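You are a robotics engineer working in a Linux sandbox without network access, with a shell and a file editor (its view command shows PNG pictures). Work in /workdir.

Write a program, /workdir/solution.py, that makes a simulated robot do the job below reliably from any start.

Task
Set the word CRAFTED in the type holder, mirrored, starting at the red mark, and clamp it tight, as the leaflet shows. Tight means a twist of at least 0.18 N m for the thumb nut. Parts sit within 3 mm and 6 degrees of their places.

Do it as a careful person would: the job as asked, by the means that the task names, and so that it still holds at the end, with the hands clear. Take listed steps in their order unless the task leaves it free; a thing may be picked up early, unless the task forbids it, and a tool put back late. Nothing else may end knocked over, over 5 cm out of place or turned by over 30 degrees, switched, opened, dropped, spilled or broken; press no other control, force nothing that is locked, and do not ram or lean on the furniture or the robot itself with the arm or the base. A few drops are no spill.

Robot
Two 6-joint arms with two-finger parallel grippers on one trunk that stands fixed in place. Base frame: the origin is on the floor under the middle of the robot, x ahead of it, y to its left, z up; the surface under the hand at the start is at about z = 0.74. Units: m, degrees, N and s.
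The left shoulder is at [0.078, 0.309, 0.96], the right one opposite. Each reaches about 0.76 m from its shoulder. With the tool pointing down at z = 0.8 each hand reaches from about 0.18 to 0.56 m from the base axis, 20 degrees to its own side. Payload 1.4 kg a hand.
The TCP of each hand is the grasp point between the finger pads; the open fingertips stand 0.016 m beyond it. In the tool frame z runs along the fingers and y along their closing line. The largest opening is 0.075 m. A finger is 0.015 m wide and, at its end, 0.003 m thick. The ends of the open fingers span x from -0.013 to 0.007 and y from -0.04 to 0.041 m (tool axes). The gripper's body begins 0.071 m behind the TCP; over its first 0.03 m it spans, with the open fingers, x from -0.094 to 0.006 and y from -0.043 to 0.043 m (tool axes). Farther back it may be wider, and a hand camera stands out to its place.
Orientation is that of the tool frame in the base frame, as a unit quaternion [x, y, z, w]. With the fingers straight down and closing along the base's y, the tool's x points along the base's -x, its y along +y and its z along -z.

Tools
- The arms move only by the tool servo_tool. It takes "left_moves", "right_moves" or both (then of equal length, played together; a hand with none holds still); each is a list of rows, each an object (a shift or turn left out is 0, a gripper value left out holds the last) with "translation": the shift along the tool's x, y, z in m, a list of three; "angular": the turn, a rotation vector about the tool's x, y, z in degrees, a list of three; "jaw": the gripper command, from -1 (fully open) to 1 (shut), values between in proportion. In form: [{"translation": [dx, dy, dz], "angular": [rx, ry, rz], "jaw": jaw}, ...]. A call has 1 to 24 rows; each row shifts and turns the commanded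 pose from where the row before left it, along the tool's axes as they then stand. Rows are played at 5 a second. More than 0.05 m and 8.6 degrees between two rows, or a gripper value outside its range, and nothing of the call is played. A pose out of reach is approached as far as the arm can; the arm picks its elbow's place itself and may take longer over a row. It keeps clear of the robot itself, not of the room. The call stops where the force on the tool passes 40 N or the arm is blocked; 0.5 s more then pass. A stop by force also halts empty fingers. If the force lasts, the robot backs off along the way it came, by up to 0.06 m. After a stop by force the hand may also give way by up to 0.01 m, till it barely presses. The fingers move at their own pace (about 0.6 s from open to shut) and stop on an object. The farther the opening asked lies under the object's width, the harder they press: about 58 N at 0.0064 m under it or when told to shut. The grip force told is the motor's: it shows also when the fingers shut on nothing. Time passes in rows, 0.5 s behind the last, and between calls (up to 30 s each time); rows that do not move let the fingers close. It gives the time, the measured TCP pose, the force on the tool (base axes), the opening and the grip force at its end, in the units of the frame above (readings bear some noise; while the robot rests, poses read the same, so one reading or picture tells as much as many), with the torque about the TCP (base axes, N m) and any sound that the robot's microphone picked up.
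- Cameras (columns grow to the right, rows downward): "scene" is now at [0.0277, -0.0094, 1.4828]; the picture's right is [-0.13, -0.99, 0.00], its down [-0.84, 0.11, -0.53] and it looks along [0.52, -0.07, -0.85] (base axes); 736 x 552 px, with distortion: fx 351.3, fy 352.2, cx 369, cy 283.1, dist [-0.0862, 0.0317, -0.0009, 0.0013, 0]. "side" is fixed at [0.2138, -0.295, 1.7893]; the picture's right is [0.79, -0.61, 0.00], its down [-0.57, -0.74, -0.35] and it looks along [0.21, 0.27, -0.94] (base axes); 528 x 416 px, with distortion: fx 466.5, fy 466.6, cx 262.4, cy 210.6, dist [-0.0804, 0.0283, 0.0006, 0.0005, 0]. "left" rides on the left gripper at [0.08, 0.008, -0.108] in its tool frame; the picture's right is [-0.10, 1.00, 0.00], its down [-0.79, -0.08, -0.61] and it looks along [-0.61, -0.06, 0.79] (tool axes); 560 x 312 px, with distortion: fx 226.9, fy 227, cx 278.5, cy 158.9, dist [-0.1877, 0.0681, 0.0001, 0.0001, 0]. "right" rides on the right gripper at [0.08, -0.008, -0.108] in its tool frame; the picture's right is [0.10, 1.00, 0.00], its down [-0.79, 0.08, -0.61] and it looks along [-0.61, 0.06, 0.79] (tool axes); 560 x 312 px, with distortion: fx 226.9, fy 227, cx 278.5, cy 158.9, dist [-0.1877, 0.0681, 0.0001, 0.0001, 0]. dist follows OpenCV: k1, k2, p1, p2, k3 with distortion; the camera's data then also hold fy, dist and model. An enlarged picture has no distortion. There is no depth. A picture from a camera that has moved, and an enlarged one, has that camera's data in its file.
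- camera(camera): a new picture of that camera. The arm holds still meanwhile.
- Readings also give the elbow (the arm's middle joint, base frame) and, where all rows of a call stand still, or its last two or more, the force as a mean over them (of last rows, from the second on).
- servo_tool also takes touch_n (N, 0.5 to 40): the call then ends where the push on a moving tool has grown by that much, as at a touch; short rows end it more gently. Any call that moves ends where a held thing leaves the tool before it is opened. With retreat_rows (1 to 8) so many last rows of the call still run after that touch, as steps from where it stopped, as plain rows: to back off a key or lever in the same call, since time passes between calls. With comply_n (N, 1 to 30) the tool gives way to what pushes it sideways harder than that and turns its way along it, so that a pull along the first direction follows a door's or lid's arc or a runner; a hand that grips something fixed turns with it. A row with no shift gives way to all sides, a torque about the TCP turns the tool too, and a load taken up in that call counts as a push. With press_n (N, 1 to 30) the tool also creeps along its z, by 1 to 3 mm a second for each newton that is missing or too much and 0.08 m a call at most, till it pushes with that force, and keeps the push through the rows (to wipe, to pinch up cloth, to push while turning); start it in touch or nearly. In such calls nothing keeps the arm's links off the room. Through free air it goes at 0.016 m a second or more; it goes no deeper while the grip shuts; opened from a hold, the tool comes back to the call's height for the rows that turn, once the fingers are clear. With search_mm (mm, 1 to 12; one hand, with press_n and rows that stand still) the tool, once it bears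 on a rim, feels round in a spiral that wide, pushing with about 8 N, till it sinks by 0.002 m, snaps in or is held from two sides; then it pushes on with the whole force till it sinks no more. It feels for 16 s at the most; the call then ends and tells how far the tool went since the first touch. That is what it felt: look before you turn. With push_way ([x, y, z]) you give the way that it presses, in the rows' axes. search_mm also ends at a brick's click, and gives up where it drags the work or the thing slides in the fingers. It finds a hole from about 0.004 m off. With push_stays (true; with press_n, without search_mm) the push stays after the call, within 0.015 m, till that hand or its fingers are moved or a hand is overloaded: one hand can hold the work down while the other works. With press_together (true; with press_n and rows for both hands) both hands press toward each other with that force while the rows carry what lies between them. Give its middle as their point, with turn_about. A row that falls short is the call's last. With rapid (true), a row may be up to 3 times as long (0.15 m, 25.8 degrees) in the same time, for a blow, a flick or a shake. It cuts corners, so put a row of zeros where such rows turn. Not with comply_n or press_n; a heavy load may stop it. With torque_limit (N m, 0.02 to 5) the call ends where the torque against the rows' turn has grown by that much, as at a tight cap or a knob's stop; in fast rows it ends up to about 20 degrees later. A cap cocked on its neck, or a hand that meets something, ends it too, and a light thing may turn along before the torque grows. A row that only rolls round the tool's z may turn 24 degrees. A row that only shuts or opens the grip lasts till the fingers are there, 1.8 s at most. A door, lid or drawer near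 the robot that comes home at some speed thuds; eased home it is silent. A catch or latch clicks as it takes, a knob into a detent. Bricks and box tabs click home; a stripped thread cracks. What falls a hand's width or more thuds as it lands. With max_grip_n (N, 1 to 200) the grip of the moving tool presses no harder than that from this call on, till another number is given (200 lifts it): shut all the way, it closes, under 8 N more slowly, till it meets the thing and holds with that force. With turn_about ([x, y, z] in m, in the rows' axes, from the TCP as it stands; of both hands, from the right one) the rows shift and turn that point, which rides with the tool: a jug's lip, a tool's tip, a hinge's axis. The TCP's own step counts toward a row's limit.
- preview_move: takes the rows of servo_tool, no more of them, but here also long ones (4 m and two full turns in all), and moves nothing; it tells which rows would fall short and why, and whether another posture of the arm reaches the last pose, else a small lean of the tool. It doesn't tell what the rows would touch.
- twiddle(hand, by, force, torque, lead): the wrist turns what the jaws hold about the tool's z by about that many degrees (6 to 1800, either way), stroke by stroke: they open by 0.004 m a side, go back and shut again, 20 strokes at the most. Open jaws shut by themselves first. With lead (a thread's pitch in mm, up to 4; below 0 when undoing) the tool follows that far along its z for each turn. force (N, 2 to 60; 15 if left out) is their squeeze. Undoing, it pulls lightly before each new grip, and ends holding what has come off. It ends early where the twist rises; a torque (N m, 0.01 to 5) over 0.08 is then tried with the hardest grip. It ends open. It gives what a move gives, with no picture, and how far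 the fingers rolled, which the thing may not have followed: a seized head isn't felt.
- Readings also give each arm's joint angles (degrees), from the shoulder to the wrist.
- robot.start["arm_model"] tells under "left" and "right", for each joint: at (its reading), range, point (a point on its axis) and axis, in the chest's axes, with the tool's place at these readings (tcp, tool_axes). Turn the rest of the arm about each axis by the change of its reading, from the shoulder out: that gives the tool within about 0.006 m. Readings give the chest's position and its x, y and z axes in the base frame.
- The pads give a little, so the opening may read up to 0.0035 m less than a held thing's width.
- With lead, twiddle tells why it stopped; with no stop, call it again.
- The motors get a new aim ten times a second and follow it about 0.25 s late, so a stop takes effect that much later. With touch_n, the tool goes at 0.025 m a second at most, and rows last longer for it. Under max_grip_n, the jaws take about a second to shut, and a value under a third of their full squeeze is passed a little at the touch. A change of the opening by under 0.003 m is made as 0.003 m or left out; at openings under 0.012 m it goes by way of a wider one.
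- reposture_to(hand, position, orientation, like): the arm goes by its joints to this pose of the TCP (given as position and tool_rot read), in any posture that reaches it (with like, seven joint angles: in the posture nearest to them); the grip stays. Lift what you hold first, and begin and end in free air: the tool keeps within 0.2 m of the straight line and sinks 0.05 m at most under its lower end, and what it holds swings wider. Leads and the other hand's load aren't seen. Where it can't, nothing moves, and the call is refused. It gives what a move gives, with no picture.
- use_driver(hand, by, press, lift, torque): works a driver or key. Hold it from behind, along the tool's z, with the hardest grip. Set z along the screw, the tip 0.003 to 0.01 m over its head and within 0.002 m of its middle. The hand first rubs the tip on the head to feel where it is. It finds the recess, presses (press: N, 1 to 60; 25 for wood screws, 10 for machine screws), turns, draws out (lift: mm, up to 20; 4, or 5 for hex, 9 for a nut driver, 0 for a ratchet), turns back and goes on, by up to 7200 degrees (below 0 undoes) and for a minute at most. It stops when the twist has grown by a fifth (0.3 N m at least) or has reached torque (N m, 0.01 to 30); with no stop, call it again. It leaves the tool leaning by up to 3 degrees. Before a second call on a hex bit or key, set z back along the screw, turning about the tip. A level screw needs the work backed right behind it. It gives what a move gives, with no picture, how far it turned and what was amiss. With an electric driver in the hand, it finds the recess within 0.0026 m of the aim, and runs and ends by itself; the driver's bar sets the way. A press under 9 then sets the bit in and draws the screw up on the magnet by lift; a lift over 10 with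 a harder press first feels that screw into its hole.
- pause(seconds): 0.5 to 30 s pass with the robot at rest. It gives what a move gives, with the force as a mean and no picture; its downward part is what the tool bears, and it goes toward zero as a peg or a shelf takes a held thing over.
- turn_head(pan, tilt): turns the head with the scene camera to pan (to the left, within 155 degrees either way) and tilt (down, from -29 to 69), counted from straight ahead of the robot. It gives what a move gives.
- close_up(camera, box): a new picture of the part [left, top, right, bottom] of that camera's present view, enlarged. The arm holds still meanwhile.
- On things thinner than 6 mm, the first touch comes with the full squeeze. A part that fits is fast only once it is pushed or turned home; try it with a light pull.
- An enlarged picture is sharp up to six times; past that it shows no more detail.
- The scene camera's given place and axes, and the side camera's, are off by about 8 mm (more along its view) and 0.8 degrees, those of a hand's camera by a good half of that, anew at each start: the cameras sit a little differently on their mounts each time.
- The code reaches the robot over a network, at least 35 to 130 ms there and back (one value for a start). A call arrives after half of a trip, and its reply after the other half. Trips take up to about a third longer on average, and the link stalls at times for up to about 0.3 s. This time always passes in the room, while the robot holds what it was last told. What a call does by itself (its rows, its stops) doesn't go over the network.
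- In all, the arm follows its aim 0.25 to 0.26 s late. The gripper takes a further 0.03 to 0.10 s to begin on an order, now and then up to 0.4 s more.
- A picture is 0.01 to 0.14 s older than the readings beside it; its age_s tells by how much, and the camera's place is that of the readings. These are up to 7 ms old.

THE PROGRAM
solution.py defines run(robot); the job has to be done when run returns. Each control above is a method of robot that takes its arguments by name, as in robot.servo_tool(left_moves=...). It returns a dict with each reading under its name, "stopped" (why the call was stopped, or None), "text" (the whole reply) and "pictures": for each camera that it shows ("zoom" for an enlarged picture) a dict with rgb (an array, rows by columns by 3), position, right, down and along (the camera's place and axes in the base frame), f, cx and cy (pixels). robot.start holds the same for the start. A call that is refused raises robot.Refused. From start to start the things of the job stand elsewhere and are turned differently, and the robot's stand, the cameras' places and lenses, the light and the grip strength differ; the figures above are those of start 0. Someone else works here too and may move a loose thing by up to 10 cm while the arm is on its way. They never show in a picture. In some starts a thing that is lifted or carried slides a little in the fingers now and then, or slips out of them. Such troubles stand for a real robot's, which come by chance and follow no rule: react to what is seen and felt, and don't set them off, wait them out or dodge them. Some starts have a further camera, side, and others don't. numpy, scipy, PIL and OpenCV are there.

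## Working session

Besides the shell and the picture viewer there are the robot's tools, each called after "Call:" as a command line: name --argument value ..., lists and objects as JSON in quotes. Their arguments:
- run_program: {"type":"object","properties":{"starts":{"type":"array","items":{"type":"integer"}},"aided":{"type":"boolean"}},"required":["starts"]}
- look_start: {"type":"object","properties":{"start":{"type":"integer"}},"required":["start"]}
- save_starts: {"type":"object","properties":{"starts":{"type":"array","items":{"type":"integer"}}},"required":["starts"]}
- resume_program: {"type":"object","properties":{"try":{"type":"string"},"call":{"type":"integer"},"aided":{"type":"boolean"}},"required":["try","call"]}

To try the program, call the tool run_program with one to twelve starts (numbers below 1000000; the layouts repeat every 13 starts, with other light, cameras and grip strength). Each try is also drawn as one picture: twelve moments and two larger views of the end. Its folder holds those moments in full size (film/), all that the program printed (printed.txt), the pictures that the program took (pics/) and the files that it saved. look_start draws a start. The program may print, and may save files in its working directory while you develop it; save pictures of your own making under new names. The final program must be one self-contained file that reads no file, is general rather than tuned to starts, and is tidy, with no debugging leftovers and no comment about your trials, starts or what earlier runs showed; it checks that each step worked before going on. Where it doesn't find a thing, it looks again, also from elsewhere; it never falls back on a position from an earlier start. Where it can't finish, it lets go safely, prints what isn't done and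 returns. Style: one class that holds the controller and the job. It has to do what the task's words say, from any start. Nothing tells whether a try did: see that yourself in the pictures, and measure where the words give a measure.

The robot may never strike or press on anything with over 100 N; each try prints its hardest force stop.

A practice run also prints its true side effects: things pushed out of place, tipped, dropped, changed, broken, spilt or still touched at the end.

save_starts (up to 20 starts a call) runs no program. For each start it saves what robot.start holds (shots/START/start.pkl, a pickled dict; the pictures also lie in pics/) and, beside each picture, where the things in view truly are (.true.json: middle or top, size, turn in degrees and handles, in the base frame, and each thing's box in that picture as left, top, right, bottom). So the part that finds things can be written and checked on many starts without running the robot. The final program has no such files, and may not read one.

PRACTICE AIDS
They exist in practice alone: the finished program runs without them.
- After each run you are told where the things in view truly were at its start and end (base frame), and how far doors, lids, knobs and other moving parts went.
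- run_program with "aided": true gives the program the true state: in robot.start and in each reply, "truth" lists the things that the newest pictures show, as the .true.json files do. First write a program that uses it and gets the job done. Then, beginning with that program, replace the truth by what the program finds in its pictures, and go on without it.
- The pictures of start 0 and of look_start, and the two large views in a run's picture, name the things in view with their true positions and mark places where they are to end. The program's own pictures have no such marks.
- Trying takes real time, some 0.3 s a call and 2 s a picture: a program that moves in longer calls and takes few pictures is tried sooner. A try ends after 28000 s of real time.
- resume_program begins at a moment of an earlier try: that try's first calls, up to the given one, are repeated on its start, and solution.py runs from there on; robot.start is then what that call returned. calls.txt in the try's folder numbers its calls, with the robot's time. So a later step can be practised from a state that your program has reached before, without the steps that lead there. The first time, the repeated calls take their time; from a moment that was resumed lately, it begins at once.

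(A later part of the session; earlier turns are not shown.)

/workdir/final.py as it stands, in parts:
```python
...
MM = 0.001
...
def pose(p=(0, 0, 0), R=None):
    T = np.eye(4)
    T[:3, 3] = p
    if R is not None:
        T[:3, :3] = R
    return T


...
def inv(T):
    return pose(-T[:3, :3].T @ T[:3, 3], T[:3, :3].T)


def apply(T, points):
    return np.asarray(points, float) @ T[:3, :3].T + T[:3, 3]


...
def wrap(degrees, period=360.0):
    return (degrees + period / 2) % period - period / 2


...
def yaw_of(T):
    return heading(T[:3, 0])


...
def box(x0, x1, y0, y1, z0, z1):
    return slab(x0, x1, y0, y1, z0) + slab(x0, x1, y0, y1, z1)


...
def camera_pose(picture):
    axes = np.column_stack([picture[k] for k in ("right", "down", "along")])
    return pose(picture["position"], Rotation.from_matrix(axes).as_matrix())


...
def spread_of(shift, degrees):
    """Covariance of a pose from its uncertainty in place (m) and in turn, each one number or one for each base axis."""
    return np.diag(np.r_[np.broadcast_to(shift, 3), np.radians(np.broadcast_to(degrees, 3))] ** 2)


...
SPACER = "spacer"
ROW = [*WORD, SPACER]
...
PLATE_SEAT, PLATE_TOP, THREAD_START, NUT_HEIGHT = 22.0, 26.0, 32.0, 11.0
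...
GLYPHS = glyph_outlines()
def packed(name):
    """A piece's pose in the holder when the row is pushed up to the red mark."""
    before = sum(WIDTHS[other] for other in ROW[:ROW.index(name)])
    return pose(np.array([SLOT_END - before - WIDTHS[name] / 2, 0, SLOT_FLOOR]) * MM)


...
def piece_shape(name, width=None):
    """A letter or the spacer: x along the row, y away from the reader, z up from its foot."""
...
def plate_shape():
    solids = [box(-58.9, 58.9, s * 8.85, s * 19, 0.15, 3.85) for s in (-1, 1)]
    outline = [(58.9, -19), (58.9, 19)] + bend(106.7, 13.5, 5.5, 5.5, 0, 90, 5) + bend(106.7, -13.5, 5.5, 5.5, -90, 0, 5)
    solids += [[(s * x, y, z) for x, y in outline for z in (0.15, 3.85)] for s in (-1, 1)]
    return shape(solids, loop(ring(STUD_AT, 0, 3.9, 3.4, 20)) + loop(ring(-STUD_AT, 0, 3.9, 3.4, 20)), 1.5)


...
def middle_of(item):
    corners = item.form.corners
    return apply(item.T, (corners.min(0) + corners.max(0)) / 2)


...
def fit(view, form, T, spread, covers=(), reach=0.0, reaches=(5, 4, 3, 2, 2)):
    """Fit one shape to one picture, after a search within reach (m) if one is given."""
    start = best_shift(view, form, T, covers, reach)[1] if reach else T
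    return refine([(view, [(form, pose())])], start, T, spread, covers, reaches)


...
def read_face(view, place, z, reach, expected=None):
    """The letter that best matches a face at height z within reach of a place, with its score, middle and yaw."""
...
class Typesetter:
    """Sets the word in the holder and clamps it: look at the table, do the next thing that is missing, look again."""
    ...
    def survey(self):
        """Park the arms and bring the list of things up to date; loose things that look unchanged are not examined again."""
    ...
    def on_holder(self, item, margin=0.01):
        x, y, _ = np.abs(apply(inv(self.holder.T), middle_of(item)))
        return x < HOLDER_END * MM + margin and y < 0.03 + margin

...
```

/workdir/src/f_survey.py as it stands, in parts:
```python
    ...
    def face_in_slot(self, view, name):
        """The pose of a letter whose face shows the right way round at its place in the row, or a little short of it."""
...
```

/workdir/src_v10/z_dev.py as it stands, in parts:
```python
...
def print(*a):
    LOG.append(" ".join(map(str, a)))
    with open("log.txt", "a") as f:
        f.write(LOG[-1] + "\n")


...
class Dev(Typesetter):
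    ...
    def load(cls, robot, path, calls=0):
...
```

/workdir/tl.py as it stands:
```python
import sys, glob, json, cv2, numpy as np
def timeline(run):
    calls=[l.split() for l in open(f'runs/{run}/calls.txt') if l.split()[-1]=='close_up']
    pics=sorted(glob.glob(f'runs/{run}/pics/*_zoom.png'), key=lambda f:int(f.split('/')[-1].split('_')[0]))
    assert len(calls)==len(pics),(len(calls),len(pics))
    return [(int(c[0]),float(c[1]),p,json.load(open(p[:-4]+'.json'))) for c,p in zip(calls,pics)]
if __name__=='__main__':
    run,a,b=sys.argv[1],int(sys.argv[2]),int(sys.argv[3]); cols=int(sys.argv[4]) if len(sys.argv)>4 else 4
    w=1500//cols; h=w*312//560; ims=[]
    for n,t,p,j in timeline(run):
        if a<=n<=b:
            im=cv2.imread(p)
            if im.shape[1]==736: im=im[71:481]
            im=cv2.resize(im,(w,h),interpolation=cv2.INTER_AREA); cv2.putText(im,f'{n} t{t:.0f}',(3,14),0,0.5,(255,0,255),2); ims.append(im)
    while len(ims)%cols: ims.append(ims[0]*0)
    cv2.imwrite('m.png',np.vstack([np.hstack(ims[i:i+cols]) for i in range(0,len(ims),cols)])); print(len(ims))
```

```bash
cd /workdir && cat dev.py | head -40; cat t23.py | head -30; cat > t29.py <<'E'
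import sys, pickle, json, cv2, numpy as np, glob
from tl import timeline
src=open(sys.argv[1] if __name__=='__main__' else 'final.py').read(); exec(src)
def pic(p,j):
    d=dict(j); d['rgb']=cv2.imread(p)[:,:,::-1]; return d
class Fake:
    Refused=KeyError
    def __init__(s,run):
        s.tl=timeline(run); s.start=pickle.load(open(sorted(glob.glob('shots/*/start.pkl'))[0],'rb'))
        j=json.load(open(sorted(glob.glob(f'runs/{run}/pics/*_scene.json'))[-1])); s.scene=pic(sorted(glob.glob(f'runs/{run}/pics/*_scene.png'))[-1],j); s.start['pictures']['scene']=s.scene
        s.wides=[k for k,(n,t,p,j) in enumerate(s.tl) if j['position'][2]>1.3 and j['f']<600]
    def turn_head(s,**k): return {}
    def camera(s,camera): return {'pictures':{'scene':s.scene}}
    def at(s,k):
        s.views=[]
        while k<len(s.tl) and s.tl[k][3]['position'][2]>1.3 and (not s.views or s.tl[k][3]['f']>600): s.views.append(s.tl[k]); k+=1
    def close_up(s,camera,box):
        if box[2]-box[0]>300: return {'pictures':{'zoom':pic(*s.views[0][2:])}}
        L=s.scene; K=np.array([[L['f'],0,L['cx']],[0,L['fy'],L['cy']],[0,0,1]])
        c=cv2.undistortPoints(np.array([[[(box[0]+box[2])/2,(box[1]+box[3])/2]]]),K,np.array(L['dist']))[0,0]
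        v=min(s.views[1:],key=lambda v:np.hypot(v[3]['cx']+v[3]['f']*c[0]-368,v[3]['cy']+v[3]['f']*c[1]-276))
        return {'pictures':{'zoom':pic(*v[2:])}}
def make(run):
    r=Fake(run); J=Typesetter(r)
    J.park=lambda a:(setattr(a,'read',np.array([40*a.outward,-5,105,73,0,0])),setattr(a,'parked',True))
    return r,J
if __name__=='__main__':
    run=sys.argv[2]; r,J=make(run)
    for k in r.wides:
        n=r.tl[k][0]
        if len(sys.argv)>3 and not (k==r.wides[0] or int(sys.argv[3])<=n<=int(sys.argv[4])): continue
        r.at(k)
        try: J.survey()
        except InterruptedError as e: print(e)
        print(n,len(J.row),J.plate_on,len(J.nuts),[(i.name,i.stance[0],middle_of(i).round(3).tolist(),round(i.support,2),'ON'*bool(J.on_holder(i,0))) for i in J.loose],flush=True)
E
python3 t29.py final.py 071_start136 540 700
```

```text
import sys,pickle,glob,json,time
exec(compile(''.join(open(f).read() for f in sorted(glob.glob('/workdir/src/[a-y]_*.py'))),'/workdir/all.py','exec'))
open('/workdir/all.py','w').write(''.join(open(f).read() for f in sorted(glob.glob('/workdir/src/[a-y]_*.py'))))
from plot import grid,plot
np.set_printoptions(precision=4,suppress=True,linewidth=170)
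def draw(view,parts,T,covers=(),im=None,col=(255,0,255),z=1):
    if im is None: im=cv2.resize(view.rgb[:,:,::-1].astype(np.uint8),None,fx=z,fy=z,interpolation=cv2.INTER_CUBIC).copy()
    for form,place in parts:
        idx=visible_edges(view,form,T@place,covers)
        for p in project(view,apply(T@place,form.points[idx])):
            cv2.circle(im,(int(((p[0]+.5)*z-.5)*16),int(((p[1]+.5)*z-.5)*16)),10,col,-1,cv2.LINE_AA,4)
    return im
def shapefit(make,par,groups,iters=4,reach=3):
    """groups: list of dict(views,T,covers,prior,spread,kw)"""
    from scipy.spatial import cKDTree
    keys=list(par)
    for it in range(iters):
        A=np.eye(len(keys))*0.5;bb=np.zeros(len(keys))
        for g in groups:
            kw=g.get('kw',{})
            form=make(**par,**kw)
            kws=g.get('kws',[kw]*len(g['views']))
            r=refine([(v,[(make(**par,**k),np.eye(4))]) for v,k in zip(g['views'],kws)],g['T'],g['T'],g['spread'],g.get('covers',()),reaches=(4,3,2,2)); g['T']=T=r.T; g['support']=r.support
            Js=[];o=[];w=[]
            for view,kw in zip(g['views'],kws):
                form=make(**par,**kw)
                D=[]
                for k in keys:
                    f2=make(**{**par,k:par[k]+0.01},**kw)
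                    d,i=cKDTree(np.c_[f2.points,np.abs(f2.tangents)*1e-4]).query(np.c_[form.points,np.abs(form.tangents)*1e-4])
                    dd=(f2.points[i]-form.points)/0.01; dd[d>5e-5]=0; D.append(dd)
                D=np.array(D)
                idx=visible_edges(view,form,T,g.get('covers',()))
                if not len(idx): continue
                world,pix,nor=edge_pixels(view,T,form.points[idx],form.tangents[idx])
                off,cl=edge_offsets(view,pix,nor,reach)
                depth=apply(inv(view.T),world)[:,2:]
                pull=np.c_[nor*view.f,-((pix-view.centre)*nor).sum(1)]/depth@view.T[:3,:3].T
                Js.append(np.c_[pull,np.cross(world-T[:3,3],pull),np.einsum('kni,ni->nk',D[:,idx]@T[:3,:3].T,pull)]);o.append(off);w.append(cl/(1+(off/(0.4*reach))**2))
            J=np.concatenate(Js);o=np.concatenate(o);w=np.concatenate(w)
from dev import *
import re
def zoomview(path,T):
    j=json.load(open(path[:-4]+'.json')); j['rgb']=cv2.imread(path)[:,:,::-1]
    return view_of(j,T)
def sample_of(run):
    c=max(int(re.findall(r's(\d+)\.pkl',f)[0]) for f in glob.glob(f'runs/{run}/s*.pkl'))
    J=state(run,c); pics=sorted(glob.glob(f'runs/{run}/pics/*_zoom.png'))
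    wide=zoomview(pics[0],J.head); close=zoomview(pics[1],J.head)
    covers=[(i.form,i.T) for i in J.row]
    found=locate(close,J.holder.form,J.holder.T,spread_of([0.015,0.015,0.0003],[0.3,0.3,3]),covers,0.02)
    level=flat([*found.T[:2,3],TABLE],yaw_of(found.T)); close.T=level@inv(found.T)@close.T
    tr=re.findall(r'PLATE.*(\[\(.*\)\])$',open(f'runs/{run}/log.txt').read(),re.M)[0]
    return J,wide,close,tr,found.support
def rested(J,view,start):
    form=plate_shape()
    poses = np.array([pose(on_plane(view, project(view, start[:3, 3]), TABLE + z), start[:3, :3]) for z in np.arange(50) * MM])
    points = placed(poses, form.points[::3])
    blocked = (clearance(points, [J.holder, *J.row, *J.boards]) < -0.0015) | (points[..., 2].min(1) < TABLE - 0.001)
    return poses[np.argmin(blocked)]
def search(J,wide,close):
    form=plate_shape(); out=[]
    guesses=[best_shift(wide,form,J.holder.T@pose([0,0,0.025],turn('z',yaw)@turn('x',cant)),(),0.07) for cant in (-60,-35,0,35,60) for yaw in range(-12,13,3)]
    covers=[(i.form,i.T) for i in [J.holder,*J.row]]
    for s,T in sorted(guesses,key=lambda g:-g[0])[:10]:
        T=rested(J,close,T)
        f=locate(close,form,T,spread_of([0.01,0.01,0.002],8),covers,0.008)
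        f.T=rested(J,close,f.T)
        out.append((f.support,s,f))
    return sorted(out,key=lambda o:-o[0])
7 0 False 0 [('brass', 's', [0.527, 0.074, 0.747], 0.74, ''), ('A', 'u', [0.486, 0.162, 0.761], 0.93, ''), ('R', 'u', [0.674, 0.254, 0.755], 1.01, ''), ('G', 'u', [0.559, 0.201, 0.761], 0.92, ''), ('E', 'u', [0.488, 0.241, 0.761], 0.89, ''), ('D', 'u', [0.74, 0.157, 0.755], 1.03, ''), ('P', 'u', [0.506, 0.197, 0.761], 0.87, ''), ('C', 'u', [0.576, 0.301, 0.761], 0.92, ''), ('F', 'u', [0.673, 0.04, 0.755], 0.86, ''), ('nut', 'u', [0.459, -0.131, 0.745], 0.57, ''), ('nut', 'u', [0.516, -0.329, 0.752], 0.76, ''), ('spacer', 'u', [0.659, -0.257, 0.753], 0.83, '')]
551 7 False 0 [('unknown', 'u', [0.56, 0.2, 0.755], 0.0, ''), ('unknown', 'u', [0.506, 0.196, 0.755], 0.0, ''), ('nut', 'u', [0.459, -0.131, 0.745], 0.6, ''), ('unknown', 'u', [0.514, -0.331, 0.755], 0.0, ''), ('spacer', 'u', [0.659, -0.257, 0.753], 0.84, ''), ('unknown', 'u', [0.368, -0.661, 0.755], 0.0, '')]
572 7 False 0 [('nut', 'u', [0.459, -0.131, 0.745], 0.6, ''), ('unknown', 'u', [0.56, 0.2, 0.755], 0.0, ''), ('unknown', 'u', [0.506, 0.196, 0.755], 0.0, ''), ('spacer', 'u', [0.407, 0.003, 0.752], 0.65, ''), ('unknown', 'u', [0.514, -0.331, 0.755], 0.0, ''), ('unknown', 'u', [0.366, -0.661, 0.755], 0.0, '')]
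621 8 False 0 [('nut', 'u', [0.459, -0.131, 0.745], 0.6, ''), ('unknown', 'u', [0.56, 0.2, 0.755], 0.0, ''), ('unknown', 'u', [0.506, 0.196, 0.755], 0.0, ''), ('unknown', 'u', [0.514, -0.331, 0.755], 0.0, ''), ('unknown', 'u', [0.368, -0.663, 0.755], 0.0, '')]
628 8 False 0 [('nut', 'u', [0.459, -0.131, 0.745], 0.6, ''), ('unknown', 'u', [0.56, 0.2, 0.755], 0.0, ''), ('unknown', 'u', [0.506, 0.196, 0.755], 0.0, ''), ('unknown', 'u', [0.514, -0.329, 0.755], 0.0, '')]
635 8 False 0 [('nut', 'u', [0.459, -0.131, 0.745], 0.6, ''), ('unknown', 'u', [0.56, 0.2, 0.755], 0.0, ''), ('unknown', 'u', [0.506, 0.196, 0.755], 0.0, ''), ('unknown', 'u', [0.514, -0.33, 0.755], 0.0, ''), ('unknown', 'u', [0.37, -0.663, 0.755], 0.0, '')]
642 8 False 0 [('nut', 'u', [0.459, -0.131, 0.745], 0.6, ''), ('unknown', 'u', [0.56, 0.2, 0.755], 0.0, ''), ('unknown', 'u', [0.506, 0.196, 0.755], 0.0, ''), ('unknown', 'u', [0.514, -0.33, 0.755], 0.0, '')]
649 8 False 0 [('nut', 'u', [0.459, -0.131, 0.745], 0.6, ''), ('unknown', 'u', [0.56, 0.2, 0.755], 0.0, ''), ('unknown', 'u', [0.507, 0.196, 0.755], 0.0, ''), ('unknown', 'u', [0.514, -0.331, 0.755], 0.0, '')]
659 8 False 0 [('nut', 'u', [0.459, -0.131, 0.745], 0.6, ''), ('unknown', 'u', [0.56, 0.2, 0.755], 0.0, ''), ('unknown', 'u', [0.506, 0.196, 0.755], 0.0, ''), ('unknown', 'u', [0.514, -0.33, 0.755], 0.0, '')]
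666 8 False 0 [('nut', 'u', [0.459, -0.131, 0.745], 0.6, ''), ('unknown', 'u', [0.56, 0.2, 0.755], 0.0, ''), ('unknown', 'u', [0.506, 0.196, 0.755], 0.0, ''), ('unknown', 'u', [0.514, -0.331, 0.755], 0.0, '')]
677 8 False 0 [('nut', 'u', [0.459, -0.131, 0.745], 0.6, ''), ('unknown', 'u', [0.56, 0.2, 0.755], 0.0, ''), ('unknown', 'u', [0.506, 0.196, 0.755], 0.0, ''), ('unknown', 'u', [0.514, -0.328, 0.755], 0.0, '')]
685 8 False 0 [('nut', 'u', [0.459, -0.131, 0.745], 0.6, ''), ('unknown', 'u', [0.56, 0.2, 0.755], 0.0, ''), ('unknown', 'u', [0.506, 0.196, 0.755], 0.0, ''), ('unknown', 'u', [0.514, -0.329, 0.755], 0.0, '')]
```

```bash
cd /workdir && python3 - <<'E'
from tl import timeline
for n,t,p,j in timeline('071_start136'):
    if t<1260: print(n,('H%d'%j['f']) if j['position'][2]>1.3 else ([round(v,2) for v in j['position']],round(j['f'])), end=' | ')
E
echo; python3 t29.py final.py 071_start136 | cut -c1-900 | grep -n "ON'" | head; python3 - <<'E'
import sys; sys.argv=['x']
from t29 import *
import t29
tl_=timeline('071_start136')
for n,t,p,j in tl_:
    if n in (625,632,639,646,653,663,671,682):
        T=camera_pose(j); ray=T[:3,:3]@[(280-j['cx'])/j['f'],(156-j['cy'])/j['f'],1]; o=T[:3,3]
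        print(n,[(o+ray*(z-o[2])/ray[2]).round(3) for z in (0.745,0.767)])
E
```

```text
7 H424 | 8 H1895 | 9 H1948 | 10 H1998 | 11 H1961 | 12 H1961 | 13 H1996 | 16 ([0.29, 0.2, 0.98], 698) | 18 ([0.29, 0.2, 0.98], 698) | 20 ([0.29, 0.2, 0.98], 698) | 23 ([0.35, 0.08, 0.95], 276) | 26 ([0.38, 0.11, 0.93], 279) | 31 ([0.29, -0.21, 0.98], 698) | 33 ([0.29, -0.21, 0.98], 698) | 35 ([0.29, -0.21, 0.98], 698) | 38 ([0.38, -0.16, 0.95], 278) | 41 ([0.42, -0.22, 0.93], 277) | 46 ([0.46, 0.26, 0.89], 492) | 49 ([0.46, 0.26, 0.86], 762) | 55 ([0.44, 0.07, 0.91], 651) | 63 H424 | 64 H1897 | 65 H1948 | 66 H1998 | 67 H1961 | 68 H1992 | 69 H1962 | 70 H1998 | 74 ([0.45, -0.07, 0.89], 489) | 76 ([0.46, -0.07, 0.85], 760) | 82 ([0.52, -0.24, 0.9], 767) | 83 ([0.52, -0.24, 0.9], 404) | 85 ([0.52, -0.24, 0.87], 405) | 95 H424 | 96 H1895 | 99 ([0.53, 0.27, 0.86], 486) | 102 ([0.53, 0.27, 0.83], 762) | 107 ([0.24, -0.02, 0.88], 650) | 115 H424 | 116 H1895 | 117 H1978 | 121 ([0.42, 0.01, 0.89], 489) | 123 ([0.43, 0.01, 0.85], 761) | 129 ([0.42, 0.01, 0.85], 760) | 131 ([0.42, 0.01, 0.85], 760) | 137 ([0.52, -0.22, 0.9], 766) | 138 ([0.52, -0.22, 0.9], 404) | 140 ([0.52, -0.22, 0.88], 404) | 149 H424 | 150 H1895 | 151 H1984 | 154 ([0.37, 0.19, 0.89], 492) | 158 ([0.37, 0.19, 0.86], 763) | 164 ([0.36, 0.2, 0.91], 650) | 172 H424 | 173 H1895 | 174 H1960 | 175 H1977 | 179 ([0.41, 0.07, 0.89], 488) | 182 ([0.41, 0.07, 0.85], 760) | 188 ([0.52, -0.21, 0.91], 766) | 189 ([0.52, -0.21, 0.91], 404) | 192 ([0.52, -0.21, 0.88], 404) | 201 H424 | 202 H1895 | 205 ([0.53, 0.06, 0.83], 470) | 207 ([0.52, 0.06, 0.79], 761) | 212 ([0.24, 0.09, 0.84], 650) | 221 H424 | 222 H1895 | 223 H1987 | 226 ([0.28, -0.09, 0.89], 487) | 228 ([0.28, -0.09, 0.86], 759) | 234 ([0.53, -0.19, 0.9], 767) | 235 ([0.53, -0.19,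 0.9], 403) | 240 ([0.53, -0.19, 0.88], 403) | 243 ([0.53, -0.19, 0.88], 403) | 252 H424 | 253 H1897 | 256 ([0.45, -0.01, 0.92], 454) | 259 ([0.55, 0.16, 0.9], 478) | 265 ([0.56, 0.17, 0.83], 761) | 269 H424 | 270 H1897 | 271 H2001 | 274 ([0.54, 0.16, 0.92], 453) | 278 ([0.47, -0.03, 0.9], 495) | 281 ([0.47, -0.04, 0.85], 768) | 286 ([0.29, 0.03, 0.9], 650) | 294 H424 | 295 H1895 | 296 H1998 | 299 ([0.43, 0.08, 0.92], 454) | 304 ([0.26, 0.03, 0.81], 468) | 307 ([0.26, 0.03, 0.77], 761) | 310 ([0.26, 0.03, 0.77], 762) | 316 ([0.34, -0.03, 0.96], 649) | 325 H424 | 326 H1895 | 327 H1981 | 330 ([0.25, 0.03, 0.88], 484) | 332 ([0.26, 0.03, 0.85], 759) | 338 ([0.53, -0.18, 0.9], 767) | 339 ([0.53, -0.18, 0.9], 403) | 346 ([0.52, -0.18, 0.87], 403) | 349 ([0.53, -0.18, 0.87], 403) | 351 ([0.52, -0.18, 0.87], 403) | 360 H424 | 361 H1895 | 364 ([0.34, 0.26, 0.85], 488) | 366 ([0.34, 0.26, 0.82], 763) | 373 ([0.53, 0.08, 0.86], 767) | 374 ([0.53, 0.08, 0.86], 404) | 378 ([0.53, 0.07, 0.84], 404) | 387 H424 | 388 H1895 | 391 ([0.58, 0.16, 0.82], 472) | 397 H424 | 398 H1895 | 401 ([0.57, 0.11, 0.82], 438) | 404 ([0.58, 0.14, 0.81], 478) | 411 ([0.58, 0.15, 0.79], 761) | 414 H424 | 415 H1895 | 418 ([0.59, 0.24, 0.82], 435) | 421 ([0.58, 0.14, 0.82], 475) | 424 H424 | 425 H1895 | 428 ([0.59, 0.24, 0.82], 440) | 431 ([0.33, 0.12, 1.07], 237) | 432 ([0.33, 0.12, 1.07], 489) | 433 ([0.33, 0.12, 1.07], 501) | 436 ([0.38, 0.28, 1.07], 237) | 437 ([0.38, 0.28, 1.07], 492) | 440 ([0.35, 0.44, 1.07], 237) | 441 ([0.35, 0.44, 1.07], 483) | 442 ([0.35, 0.44, 1.07], 483) | 447 ([0.33, -0.12, 1.07], 237) | 450 ([0.38, -0.28, 1.07], 237) | 453 ([0.35, -0.44, 1.07], 237) | 454 ([0.35, -0.44, 1.07], 479) | 457 ([0.54, -0.24, 0.81], 482) | 461 ([0.52, -0.24, 0.79], 754) | 463 ([0.52, -0.24, 0.79], 754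) | 465 ([0.5, -0.23, 0.79], 751) | 470 ([0.51, -0.24, 0.79], 751) | 473 ([0.53, -0.23, 0.79], 751) | 476 ([0.53, -0.23, 0.78], 751) | 483 H424 | 484 H1895 | 489 ([0.61, 0.25, 0.81], 472) | 496 ([0.61, 0.23, 0.77], 757) | 500 ([0.61, 0.23, 0.77], 757) | 505 ([0.35, 0.14, 0.82], 650) | 516 H424 | 517 H1895 | 518 H1962 | 522 ([0.38, -0.03, 0.87], 482) | 525 ([0.39, -0.03, 0.83], 759) | 531 ([0.52, -0.16, 0.88], 766) | 532 ([0.52, -0.16, 0.88], 403) | 537 ([0.53, -0.16, 0.86], 402) | 542 ([0.52, -0.16, 0.86], 403) | 551 H424 | 552 H1897 | 
625 [array([ 0.546, -0.148,  0.745]), array([ 0.533, -0.136,  0.767])]
632 [array([ 0.549, -0.141,  0.745]), array([ 0.532, -0.147,  0.767])]
639 [array([ 0.547, -0.145,  0.745]), array([ 0.531, -0.141,  0.767])]
646 [array([ 0.547, -0.147,  0.745]), array([ 0.531, -0.139,  0.767])]
653 [array([ 0.548, -0.142,  0.745]), array([ 0.531, -0.143,  0.767])]
663 [array([ 0.531, -0.138,  0.745]), array([ 0.511, -0.128,  0.767])]
671 [array([ 0.529, -0.138,  0.745]), array([ 0.513, -0.123,  0.767])]
682 [array([ 0.527, -0.139,  0.745]), array([ 0.506, -0.141,  0.767])]
```

```bash
cd /workdir && python3 tl.py 071_start136 387 505 6 && cp m.png m1.png && python3 tl.py 071_start136 732 765 4 && cp m.png m2.png
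```

```text
42
16
```

View /workdir/m1.png

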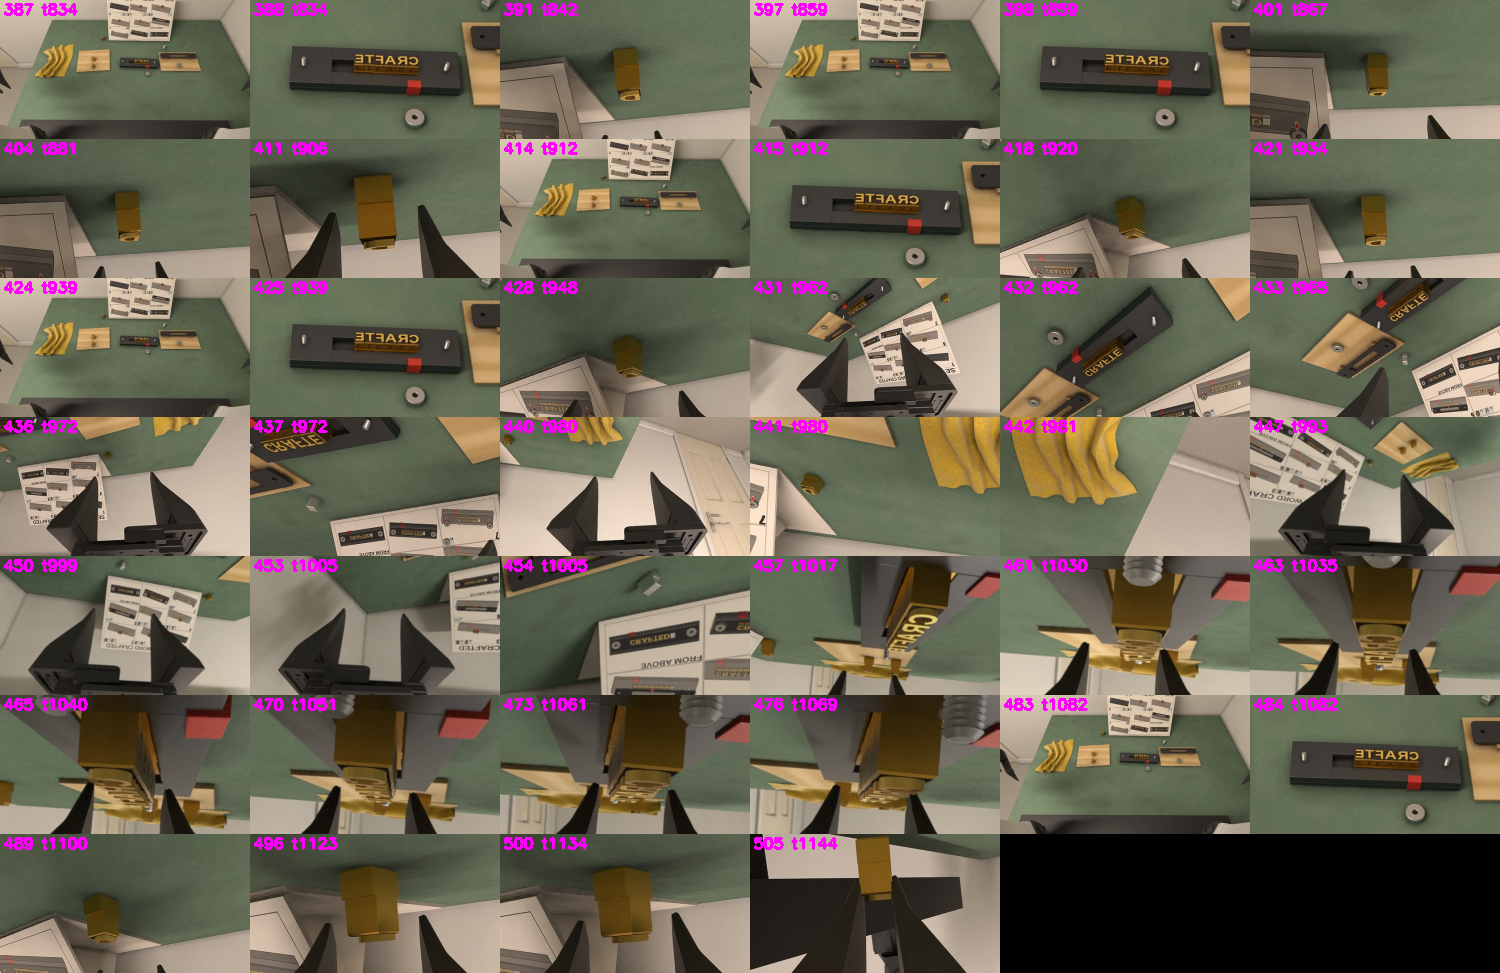

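View /workdir/m2.png

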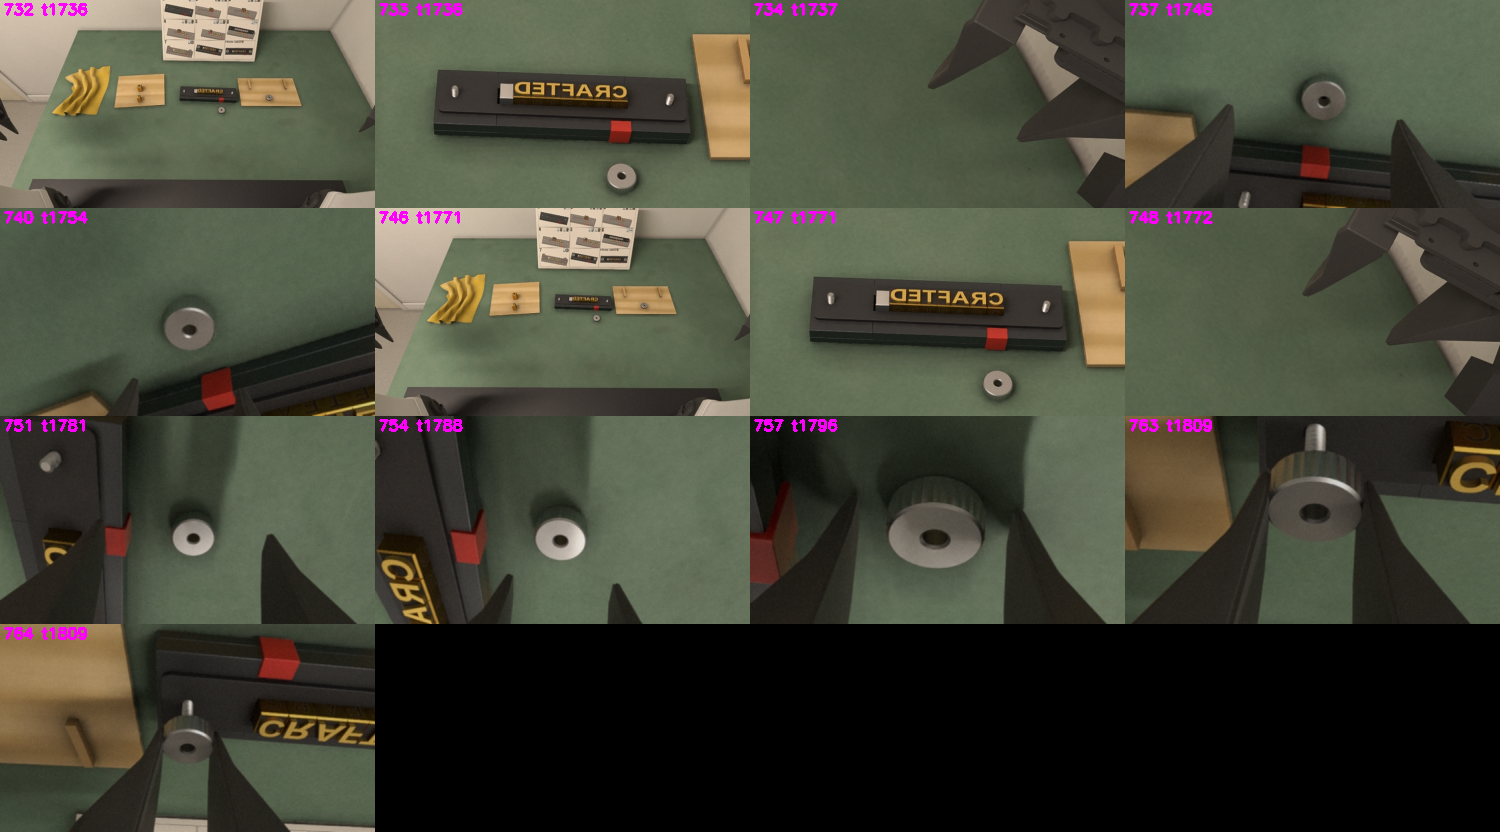

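```bash
cd /workdir && grep -n -v "servo_tool$\|close_up$\|reposture_to$" runs/071_start131/calls.txt | head; python3 - <<'E'
from tl import timeline
for n,t,p,j in timeline('071_start131'):
    if t<800: print(n,('H%d'%j['f']) if j['position'][2]>1.3 else ([round(v,2) for v in j['position']],round(j['f'])), end=' | ')
E
```

```text
5:5 11.3 s turn_head
6:6 11.3 s camera
7 H488 | 8 H2166 | 9 H2218 | 10 H2260 | 11 H2249 | 12 H2265 | 13 H2283 | 14 H2159 | 15 H2230 | 18 ([0.29, 0.2, 0.98], 697) | 20 ([0.29, 0.2, 0.98], 697) | 22 ([0.29, 0.2, 0.98], 697) | 25 ([0.34, 0.07, 0.95], 277) | 28 ([0.39, 0.11, 0.94], 279) | 33 ([0.29, -0.21, 0.98], 698) | 35 ([0.29, -0.21, 0.98], 698) | 37 ([0.29, -0.21, 0.98], 698) | 40 ([0.37, -0.17, 0.95], 278) | 43 ([0.41, -0.21, 0.93], 277) | 48 ([0.43, 0.31, 0.83], 482) | 50 ([0.43, 0.32, 0.8], 760) | 52 ([0.43, 0.32, 0.8], 762) | 58 ([0.52, -0.0, 0.85], 768) | 59 ([0.52, -0.0, 0.85], 403) | 62 ([0.52, -0.01, 0.82], 403) | 71 H488 | 72 H2166 | 73 H2218 | 74 H2260 | 75 H2265 | 76 H2233 | 77 H2283 | 78 H2161 | 79 H2230 | 83 ([0.6, 0.21, 0.82], 467) | 90 ([0.6, 0.21, 0.79], 757) | 94 ([0.6, 0.22, 0.78], 760) | 100 ([0.24, -0.14, 0.82], 651) | 109 H488 | 110 H2168 | 111 H2218 | 112 H2268 | 113 H2265 | 114 H2271 | 117 ([0.32, 0.02, 0.89], 490) | 120 ([0.32, 0.02, 0.86], 761) | 127 ([0.53, -0.21, 0.9], 766) | 128 ([0.53, -0.21, 0.9], 405) | 132 ([0.53, -0.21, 0.88], 405) | 141 H488 | 142 H2168 | 143 H2268 | 146 ([0.25, 0.11, 0.83], 482) | 148 ([0.25, 0.11, 0.8], 763) | 151 ([0.25, 0.11, 0.8], 763) | 157 ([0.52, 0.03, 0.87], 768) | 158 ([0.52, 0.03, 0.86], 404) | 165 ([0.52, 0.02, 0.84], 404) | 174 H488 | 175 H2168 | 176 H2218 | 177 H2265 | 178 H2269 | 182 ([0.6, 0.15, 0.84], 475) | 186 ([0.61, 0.15, 0.8], 763) | 191 H488 | 192 H2168 | 193 H2218 |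 194 H2233 | 195 H2159 | 199 ([0.44, 0.06, 0.88], 450) | 202 ([0.56, 0.15, 0.86], 475) | 205 ([0.55, 0.15, 0.82], 764) | 211 ([0.52, 0.04, 0.87], 767) | 212 ([0.52, 0.04, 0.87], 405) | 217 ([0.52, 0.04, 0.84], 405) | 226 H488 | 227 H2166 | 228 H2265 | 229 H2268 | 230 H2159 | 233 ([0.38, 0.03, 0.85], 491) | 237 ([0.38, 0.04, 0.83], 762) | 239 ([0.38, 0.03, 0.82], 764) | 241 ([0.38, 0.03, 0.82], 763) | 250 ([0.52, 0.05, 0.87], 768) | 251 ([0.52, 0.05, 0.87], 404) | 257 ([0.52, 0.05, 0.84], 404) | 261 ([0.52, 0.05, 0.84], 404) | 270 H488 | 271 H2166 | 272 H2268 | 275 ([0.37, 0.27, 0.89], 486) | 278 ([0.37, 0.27, 0.86], 761) | 282 ([0.36, 0.27, 0.86], 762) | 287 ([0.27, -0.12, 0.9], 649) | 295 H488 | 296 H2168 | 297 H2269 | 298 H2271 | 301 ([0.29, -0.12, 0.88], 486) | 304 ([0.29, -0.12, 0.85], 760) | 310 ([0.53, -0.15, 0.9], 767) | 311 ([0.53, -0.15, 0.9], 404) | 314 ([0.52, -0.15, 0.88], 404) | 323 H488 | 324 H2166 | 327 ([0.54, 0.2, 0.85], 481) | 330 ([0.54, 0.21, 0.81], 763) | 335 ([0.24, -0.18, 0.86], 651) | 344 H488 | 345 H2168 | 346 H2218 | 347 H2264 | 351 ([0.44, -0.2, 0.88], 487) | 354 ([0.45, -0.19, 0.84], 761) | 360 ([0.52, -0.15, 0.89], 767) | 361 ([0.52, -0.15, 0.89], 404) | 364 ([0.52, -0.15, 0.87], 404) | 373 H488 | 374 H2168 | 375 H2218 | 376 H2265 | 379 ([0.33, 0.12, 1.07], 237) | 380 ([0.33, 0.12, 1.07], 485) | 381 ([0.33, 0.12, 1.07], 482) | 384 ([0.38, 0.28, 1.07], 237) | 387 ([0.34, 0.44, 1.07], 237) | 388 ([0.34, 0.44, 1.07], 491) | 389 ([0.34, 0.44, 1.07], 482) | 394 ([0.33, -0.12, 1.07], 237) | 397 ([0.38, -0.28, 1.07], 237) | 398 ([0.38, -0.28, 1.07], 479) | 399 ([0.38, -0.28, 1.07], 495) | 
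```

```bash
cd /workdir && python3 - <<'E'
from tl import timeline
for n,t,p,j in timeline('071_start131'):
    if 790<t<1650: print(n,('H%d'%j['f']) if j['position'][2]>1.3 else ([round(v,2) for v in j['position']],round(j['f'])), end=' | ')
E
python3 tl.py 071_start131 174 205 5; cp m.png m1.png; python3 tl.py 071_start131 373 520 7
```

```text
397 ([0.38, -0.28, 1.07], 237) | 398 ([0.38, -0.28, 1.07], 479) | 399 ([0.38, -0.28, 1.07], 495) | 402 ([0.34, -0.44, 1.07], 237) | 403 ([0.34, -0.44, 1.07], 482) | 406 ([0.4, -0.05, 0.91], 451) | 409 ([0.52, -0.15, 0.89], 494) | 416 ([0.52, -0.16, 0.86], 759) | 423 ([0.53, -0.16, 0.85], 760) | 429 H488 | 430 H2166 | 431 H2218 | 432 H2265 | 436 ([0.39, -0.05, 0.9], 455) | 441 ([0.53, 0.08, 0.82], 475) | 447 ([0.53, 0.08, 0.78], 757) | 451 ([0.53, 0.08, 0.79], 758) | 454 ([0.53, 0.08, 0.79], 757) | 456 ([0.53, 0.07, 0.79], 758) | 458 ([0.53, 0.07, 0.79], 759) | 464 ([0.33, 0.26, 0.93], 650) | 472 H488 | 473 H2168 | 474 H2221 | 478 ([0.29, 0.17, 0.91], 455) | 481 ([0.33, 0.26, 0.93], 506) | 484 ([0.33, 0.26, 0.9], 764) | 490 ([0.28, 0.01, 0.86], 649) | 499 H488 | 500 H2168 | 501 H2218 | 502 H2223 | 503 H2256 | 504 H2159 | 507 ([0.28, 0.16, 0.91], 454) | 510 ([0.33, 0.26, 0.94], 506) | 512 ([0.33, 0.26, 0.88], 764) | 518 ([0.28, 0.11, 0.85], 651) | 527 H488 | 528 H2168 | 529 H2218 | 530 H2277 | 533 ([0.46, -0.06, 0.88], 492) | 538 ([0.46, -0.05, 0.85], 760) | 544 ([0.52, -0.16, 0.9], 766) | 545 ([0.52, -0.16, 0.9], 404) | 551 ([0.52, -0.16, 0.88], 404) | 560 H488 | 561 H2166 | 562 H2218 | 563 H2254 | 564 H2265 | 568 ([0.41, -0.2, 0.88], 488) | 571 ([0.41, -0.2, 0.84], 761) | 577 ([0.52, -0.15, 0.89], 767) | 578 ([0.52, -0.15, 0.89], 404) | 581 ([0.52, -0.15, 0.87], 404) | 590 H488 | 591 H2168 | 592 H2218 | 593 H2265 | 596 ([0.29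, -0.22, 0.88], 482) | 598 ([0.29, -0.22, 0.85], 759) | 600 ([0.28, -0.22, 0.84], 760) | 606 ([0.52, -0.14, 0.89], 766) | 607 ([0.52, -0.14, 0.89], 404) | 610 ([0.52, -0.14, 0.89], 404) | 614 ([0.52, -0.14, 0.89], 404) | 618 ([0.52, -0.14, 0.89], 404) | 621 ([0.53, -0.14, 0.87], 404) | 627 ([0.52, -0.14, 0.87], 404) | 631 ([0.52, -0.14, 0.87], 404) | 634 ([0.52, -0.14, 0.87], 404) | 643 H488 | 644 H2166 | 645 H2218 | 646 H2268 | 649 ([0.57, -0.23, 0.9], 297) | 656 ([0.56, -0.23, 0.85], 296) | 664 ([0.52, -0.19, 0.89], 257) | 668 ([0.53, -0.19, 0.87], 257) | 670 ([0.53, -0.19, 0.87], 257) | 674 ([0.53, -0.18, 0.86], 257) | 680 H488 | 681 H2170 | 682 H2265 | 683 H2217 | 686 ([0.4, -0.37, 0.89], 489) | 689 ([0.4, -0.38, 0.85], 763) | 691 ([0.41, -0.37, 0.85], 762) | 697 ([0.47, -0.07, 0.89], 767) | 698 ([0.47, -0.07, 0.89], 408) | 705 ([0.48, -0.07, 0.88], 408) | 709 ([0.48, -0.07, 0.88], 408) | 711 ([0.48, -0.08, 0.87], 408) | 717 H488 | 718 H2166 | 719 H2268 | 722 ([0.29, -0.22, 0.88], 484) | 725 ([0.29, -0.22, 0.83], 763) | 731 ([0.42, -0.05, 0.88], 767) | 732 ([0.42, -0.05, 0.88], 407) | 737 ([0.42, -0.05, 0.88], 407) | 740 ([0.42, -0.04, 0.87], 407) | 742 ([0.42, -0.04, 0.87], 407) | 746 ([0.42, -0.04, 0.88], 407) | 15
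56
```

View /workdir/m.png

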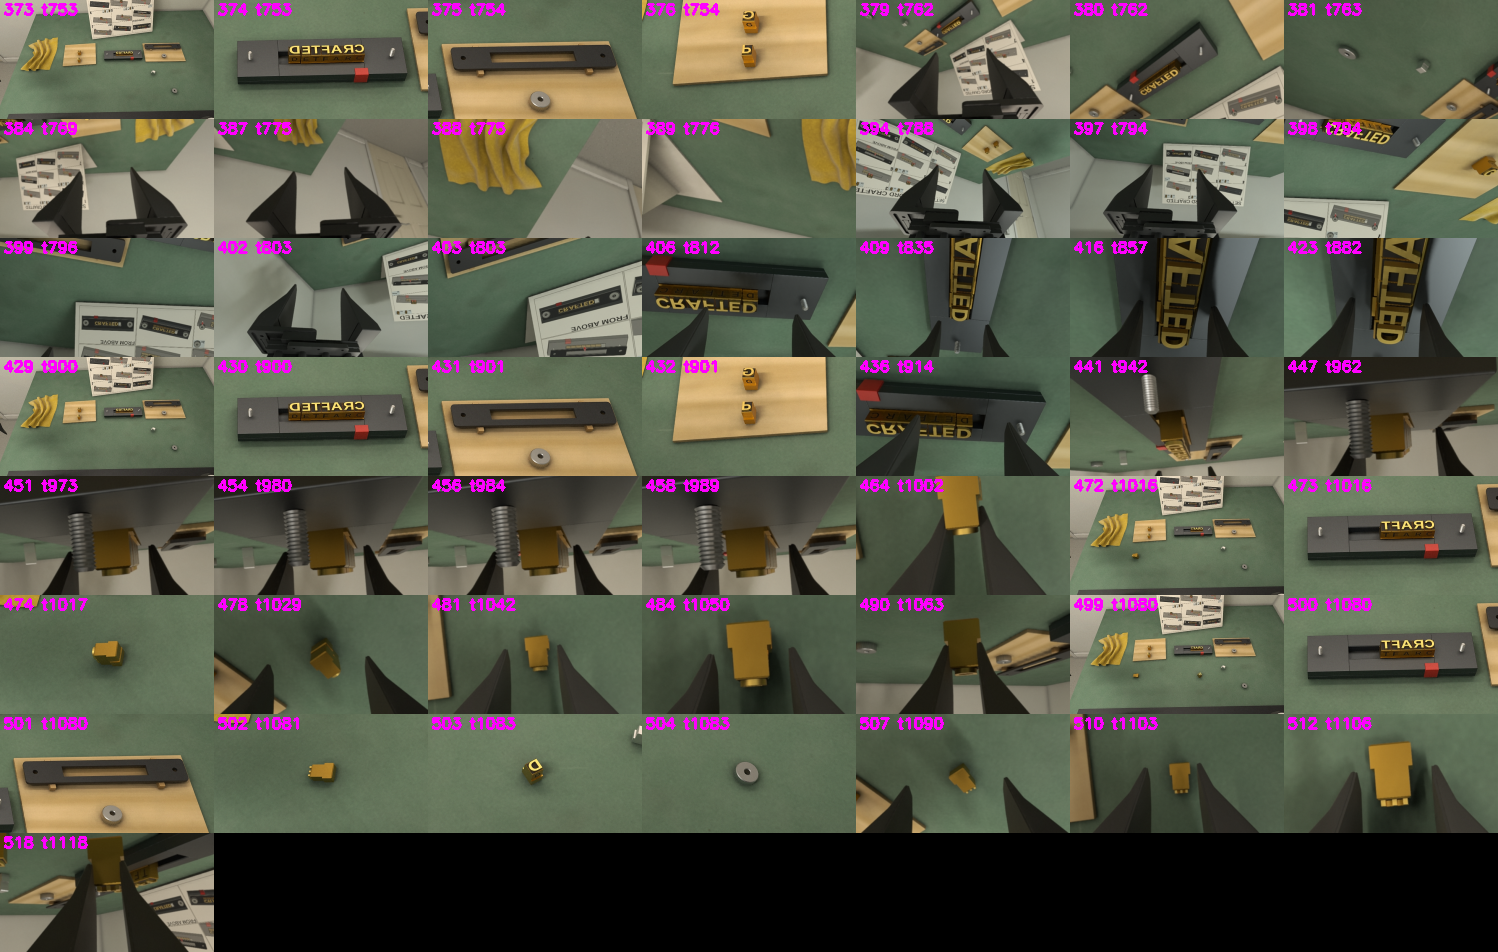

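```bash
cd /workdir && cat > t30.py <<'E'
import sys; a=sys.argv[1:]; sys.argv=['x']
from t29 import *
run=a[0]; r,J=make(run)
def dbg(J,view):
    holder=J.holder.T; prev=[]
    for name in ROW:
        if name in GLYPHS:
            T0=holder@packed(name)
            ms=[read_face(view,apply(T0,[-s,0,0]),T0[2,3]+0.03,0.004,name) for s in (0.001,0.007)]
            print('  ',name,[(m.name,round(m.score,2),round(wrap(m.yaw-yaw_of(T0))),(apply(inv(T0),[*m.place,0])[:2]*1e3).round(1).tolist()) for m in ms],end=' ')
        form,T=piece_shape(name),J.face_in_slot(view,name) if name in GLYPHS else holder@packed(name)
        if T is None: print(); break
        covers=[(J.holder.form,holder),(plate_shape(),holder@pose([0,0,PLATE_SEAT*MM]))]+prev[-1:]
        found=fit(view,form,T,spread_of([0.003,0.003,0.0001],[0.3,0.3,3]),covers,0.003*(name==SPACER))
        x,y,_=apply(inv(holder@packed(name)),found.T[:3,3]); prev.append((form,holder@packed(name)@pose([x,0,0])))
        print(round(found.support,2),round(x*1e3,1),round(y*1e3,1))
orig=J.read_row
for k in r.wides:
    n=r.tl[k][0]
    if not (k==r.wides[0] or int(a[1])<=n<=int(a[2])): continue
    r.at(k); J.read_row=lambda v:(n>20 and dbg(J,v),orig(v)); J.survey()
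    print(n,len(J.row),[(i.name,i.stance[0],round(i.support,2),'ON'*bool(J.on_holder(i,0))) for i in J.loose],flush=True)
E
python3 t30.py 071_start131 340 430
```

```text
7 0 [('A', 'u', 0.95, ''), ('C', 'u', 0.8, ''), ('D', 'u', 1.04, ''), ('G', 'u', 0.99, ''), ('E', 'u', 1.01, ''), ('R', 'u', 1.02, ''), ('T', 'u', 0.84, ''), ('P', 'u', 0.9, ''), ('F', 'u', 0.86, ''), ('nut', 'u', 0.74, ''), ('nut', 'u', 0.78, ''), ('spacer', 'u', 0.67, '')]
   C [('C', 0.96, 5, [-0.5, -0.0]), ('T', 0.65, -7, [-10.0, -0.9])] 0.76 -0.2 -0.2
   R [('R', 1.07, -1, [-0.5, -0.5]), ('C', 0.56, -79, [-8.0, -2.0])] 0.75 -0.3 -0.3
   A [('A', 1.0, -1, [-0.5, -0.5]), ('P', 0.63, -73, [-3.0, 0.4])] 0.71 -0.7 -0.3
   F [('F', 0.94, -1, [-1.0, -0.5]), ('R', 0.64, -1, [-3.0, -0.6])] 0.69 -1.3 -0.5
   T [('T', 0.85, -1, [-1.0, -0.5]), ('T', 0.69, -1, [-10.5, -0.4])] 0.69 -1.1 -0.4
   E [('E', 1.04, -1, [-1.0, -0.5]), ('D', 0.71, -1, [-3.0, -0.6])] 0.79 -0.7 -0.6
   D [('A', 0.25, 149, [2.6, 2.9]), ('D', 0.2, -91, [-10.9, 4.1])] 
344 6 [('unknown', 'u', 0.0, ''), ('D', 'u', 1.06, ''), ('unknown', 'u', 0.0, ''), ('unknown', 'u', 0.0, ''), ('nut', 'u', 0.78, ''), ('spacer', 's', 1.0, '')]
   C [('C', 0.96, -1, [-0.5, -0.0]), ('T', 0.65, -7, [-10.0, -0.9])] 0.76 -0.3 -0.2
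   R [('R', 1.07, -1, [-0.5, -0.5]), ('C', 0.57, -79, [-8.0, -2.0])] 0.75 -0.3 -0.3
   A [('A', 1.0, -1, [-0.5, -0.5]), ('P', 0.64, -73, [-3.0, 0.4])] 0.74 -0.6 -0.3
   F [('F', 0.94, -1, [-1.0, -0.5]), ('T', 0.66, -91, [-3.0, -1.1])] 0.71 -1.2 -0.5
   T [('T', 0.85, -1, [-1.0, -0.5]), ('T', 0.69, -1, [-10.5, -0.4])] 0.69 -1.1 -0.4
   E [('E', 1.05, -1, [-1.0, -0.5]), ('E', 0.68, 179, [-7.0, -0.5])] 0.8 -0.7 -0.6
   D [('D', 1.09, -1, [-2.0, 0.0]), ('D', 0.88, 5, [-3.0, -0.1])] 0.83 -1.9 -0.1
0.45 -3.4 -1.8
373 6 [('nut', 'u', 0.78, ''), ('spacer', 's', 1.0, ''), ('G', 'u', 1.0, ''), ('P', 'u', 0.9, ''), ('unknown', 'u', 0.0, '')]
   C [('C', 0.96, -1, [-0.5, -0.0]), ('T', 0.66, -7, [-10.0, -0.9])] 0.77 -0.3 -0.2
   R [('R', 1.08, -1, [-0.5, -0.5]), ('C', 0.56, -79, [-8.0, -2.0])] 0.74 -0.3 -0.3
   A [('A', 1.0, -1, [-0.5, -0.5]), ('P', 0.64, -73, [-3.0, -0.1])] 0.73 -0.6 -0.3
   F [('F', 0.94, -1, [-1.0, -0.5]), ('R', 0.65, -1, [-3.0, -0.6])] 0.69 -1.2 -0.5
   T [('T', 0.85, -1, [-1.0, -0.5]), ('T', 0.7, -1, [-10.5, -0.4])] 0.69 -1.2 -0.4
   E [('E', 1.04, -1, [-1.0, -0.5]), ('E', 0.65, 179, [-7.0, -0.5])] 0.78 -0.7 -0.6
   D [('D', 1.08, -1, [-2.0, 0.0]), ('D', 0.91, 5, [-3.0, -0.1])] 0.82 -2.0 -0.1
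0.38 -3.3 -1.7
429 6 [('nut', 'u', 0.78, ''), ('spacer', 's', 1.0, ''), ('G', 'u', 1.0, ''), ('P', 'u', 0.9, ''), ('unknown', 'u', 0.0, '')]
```

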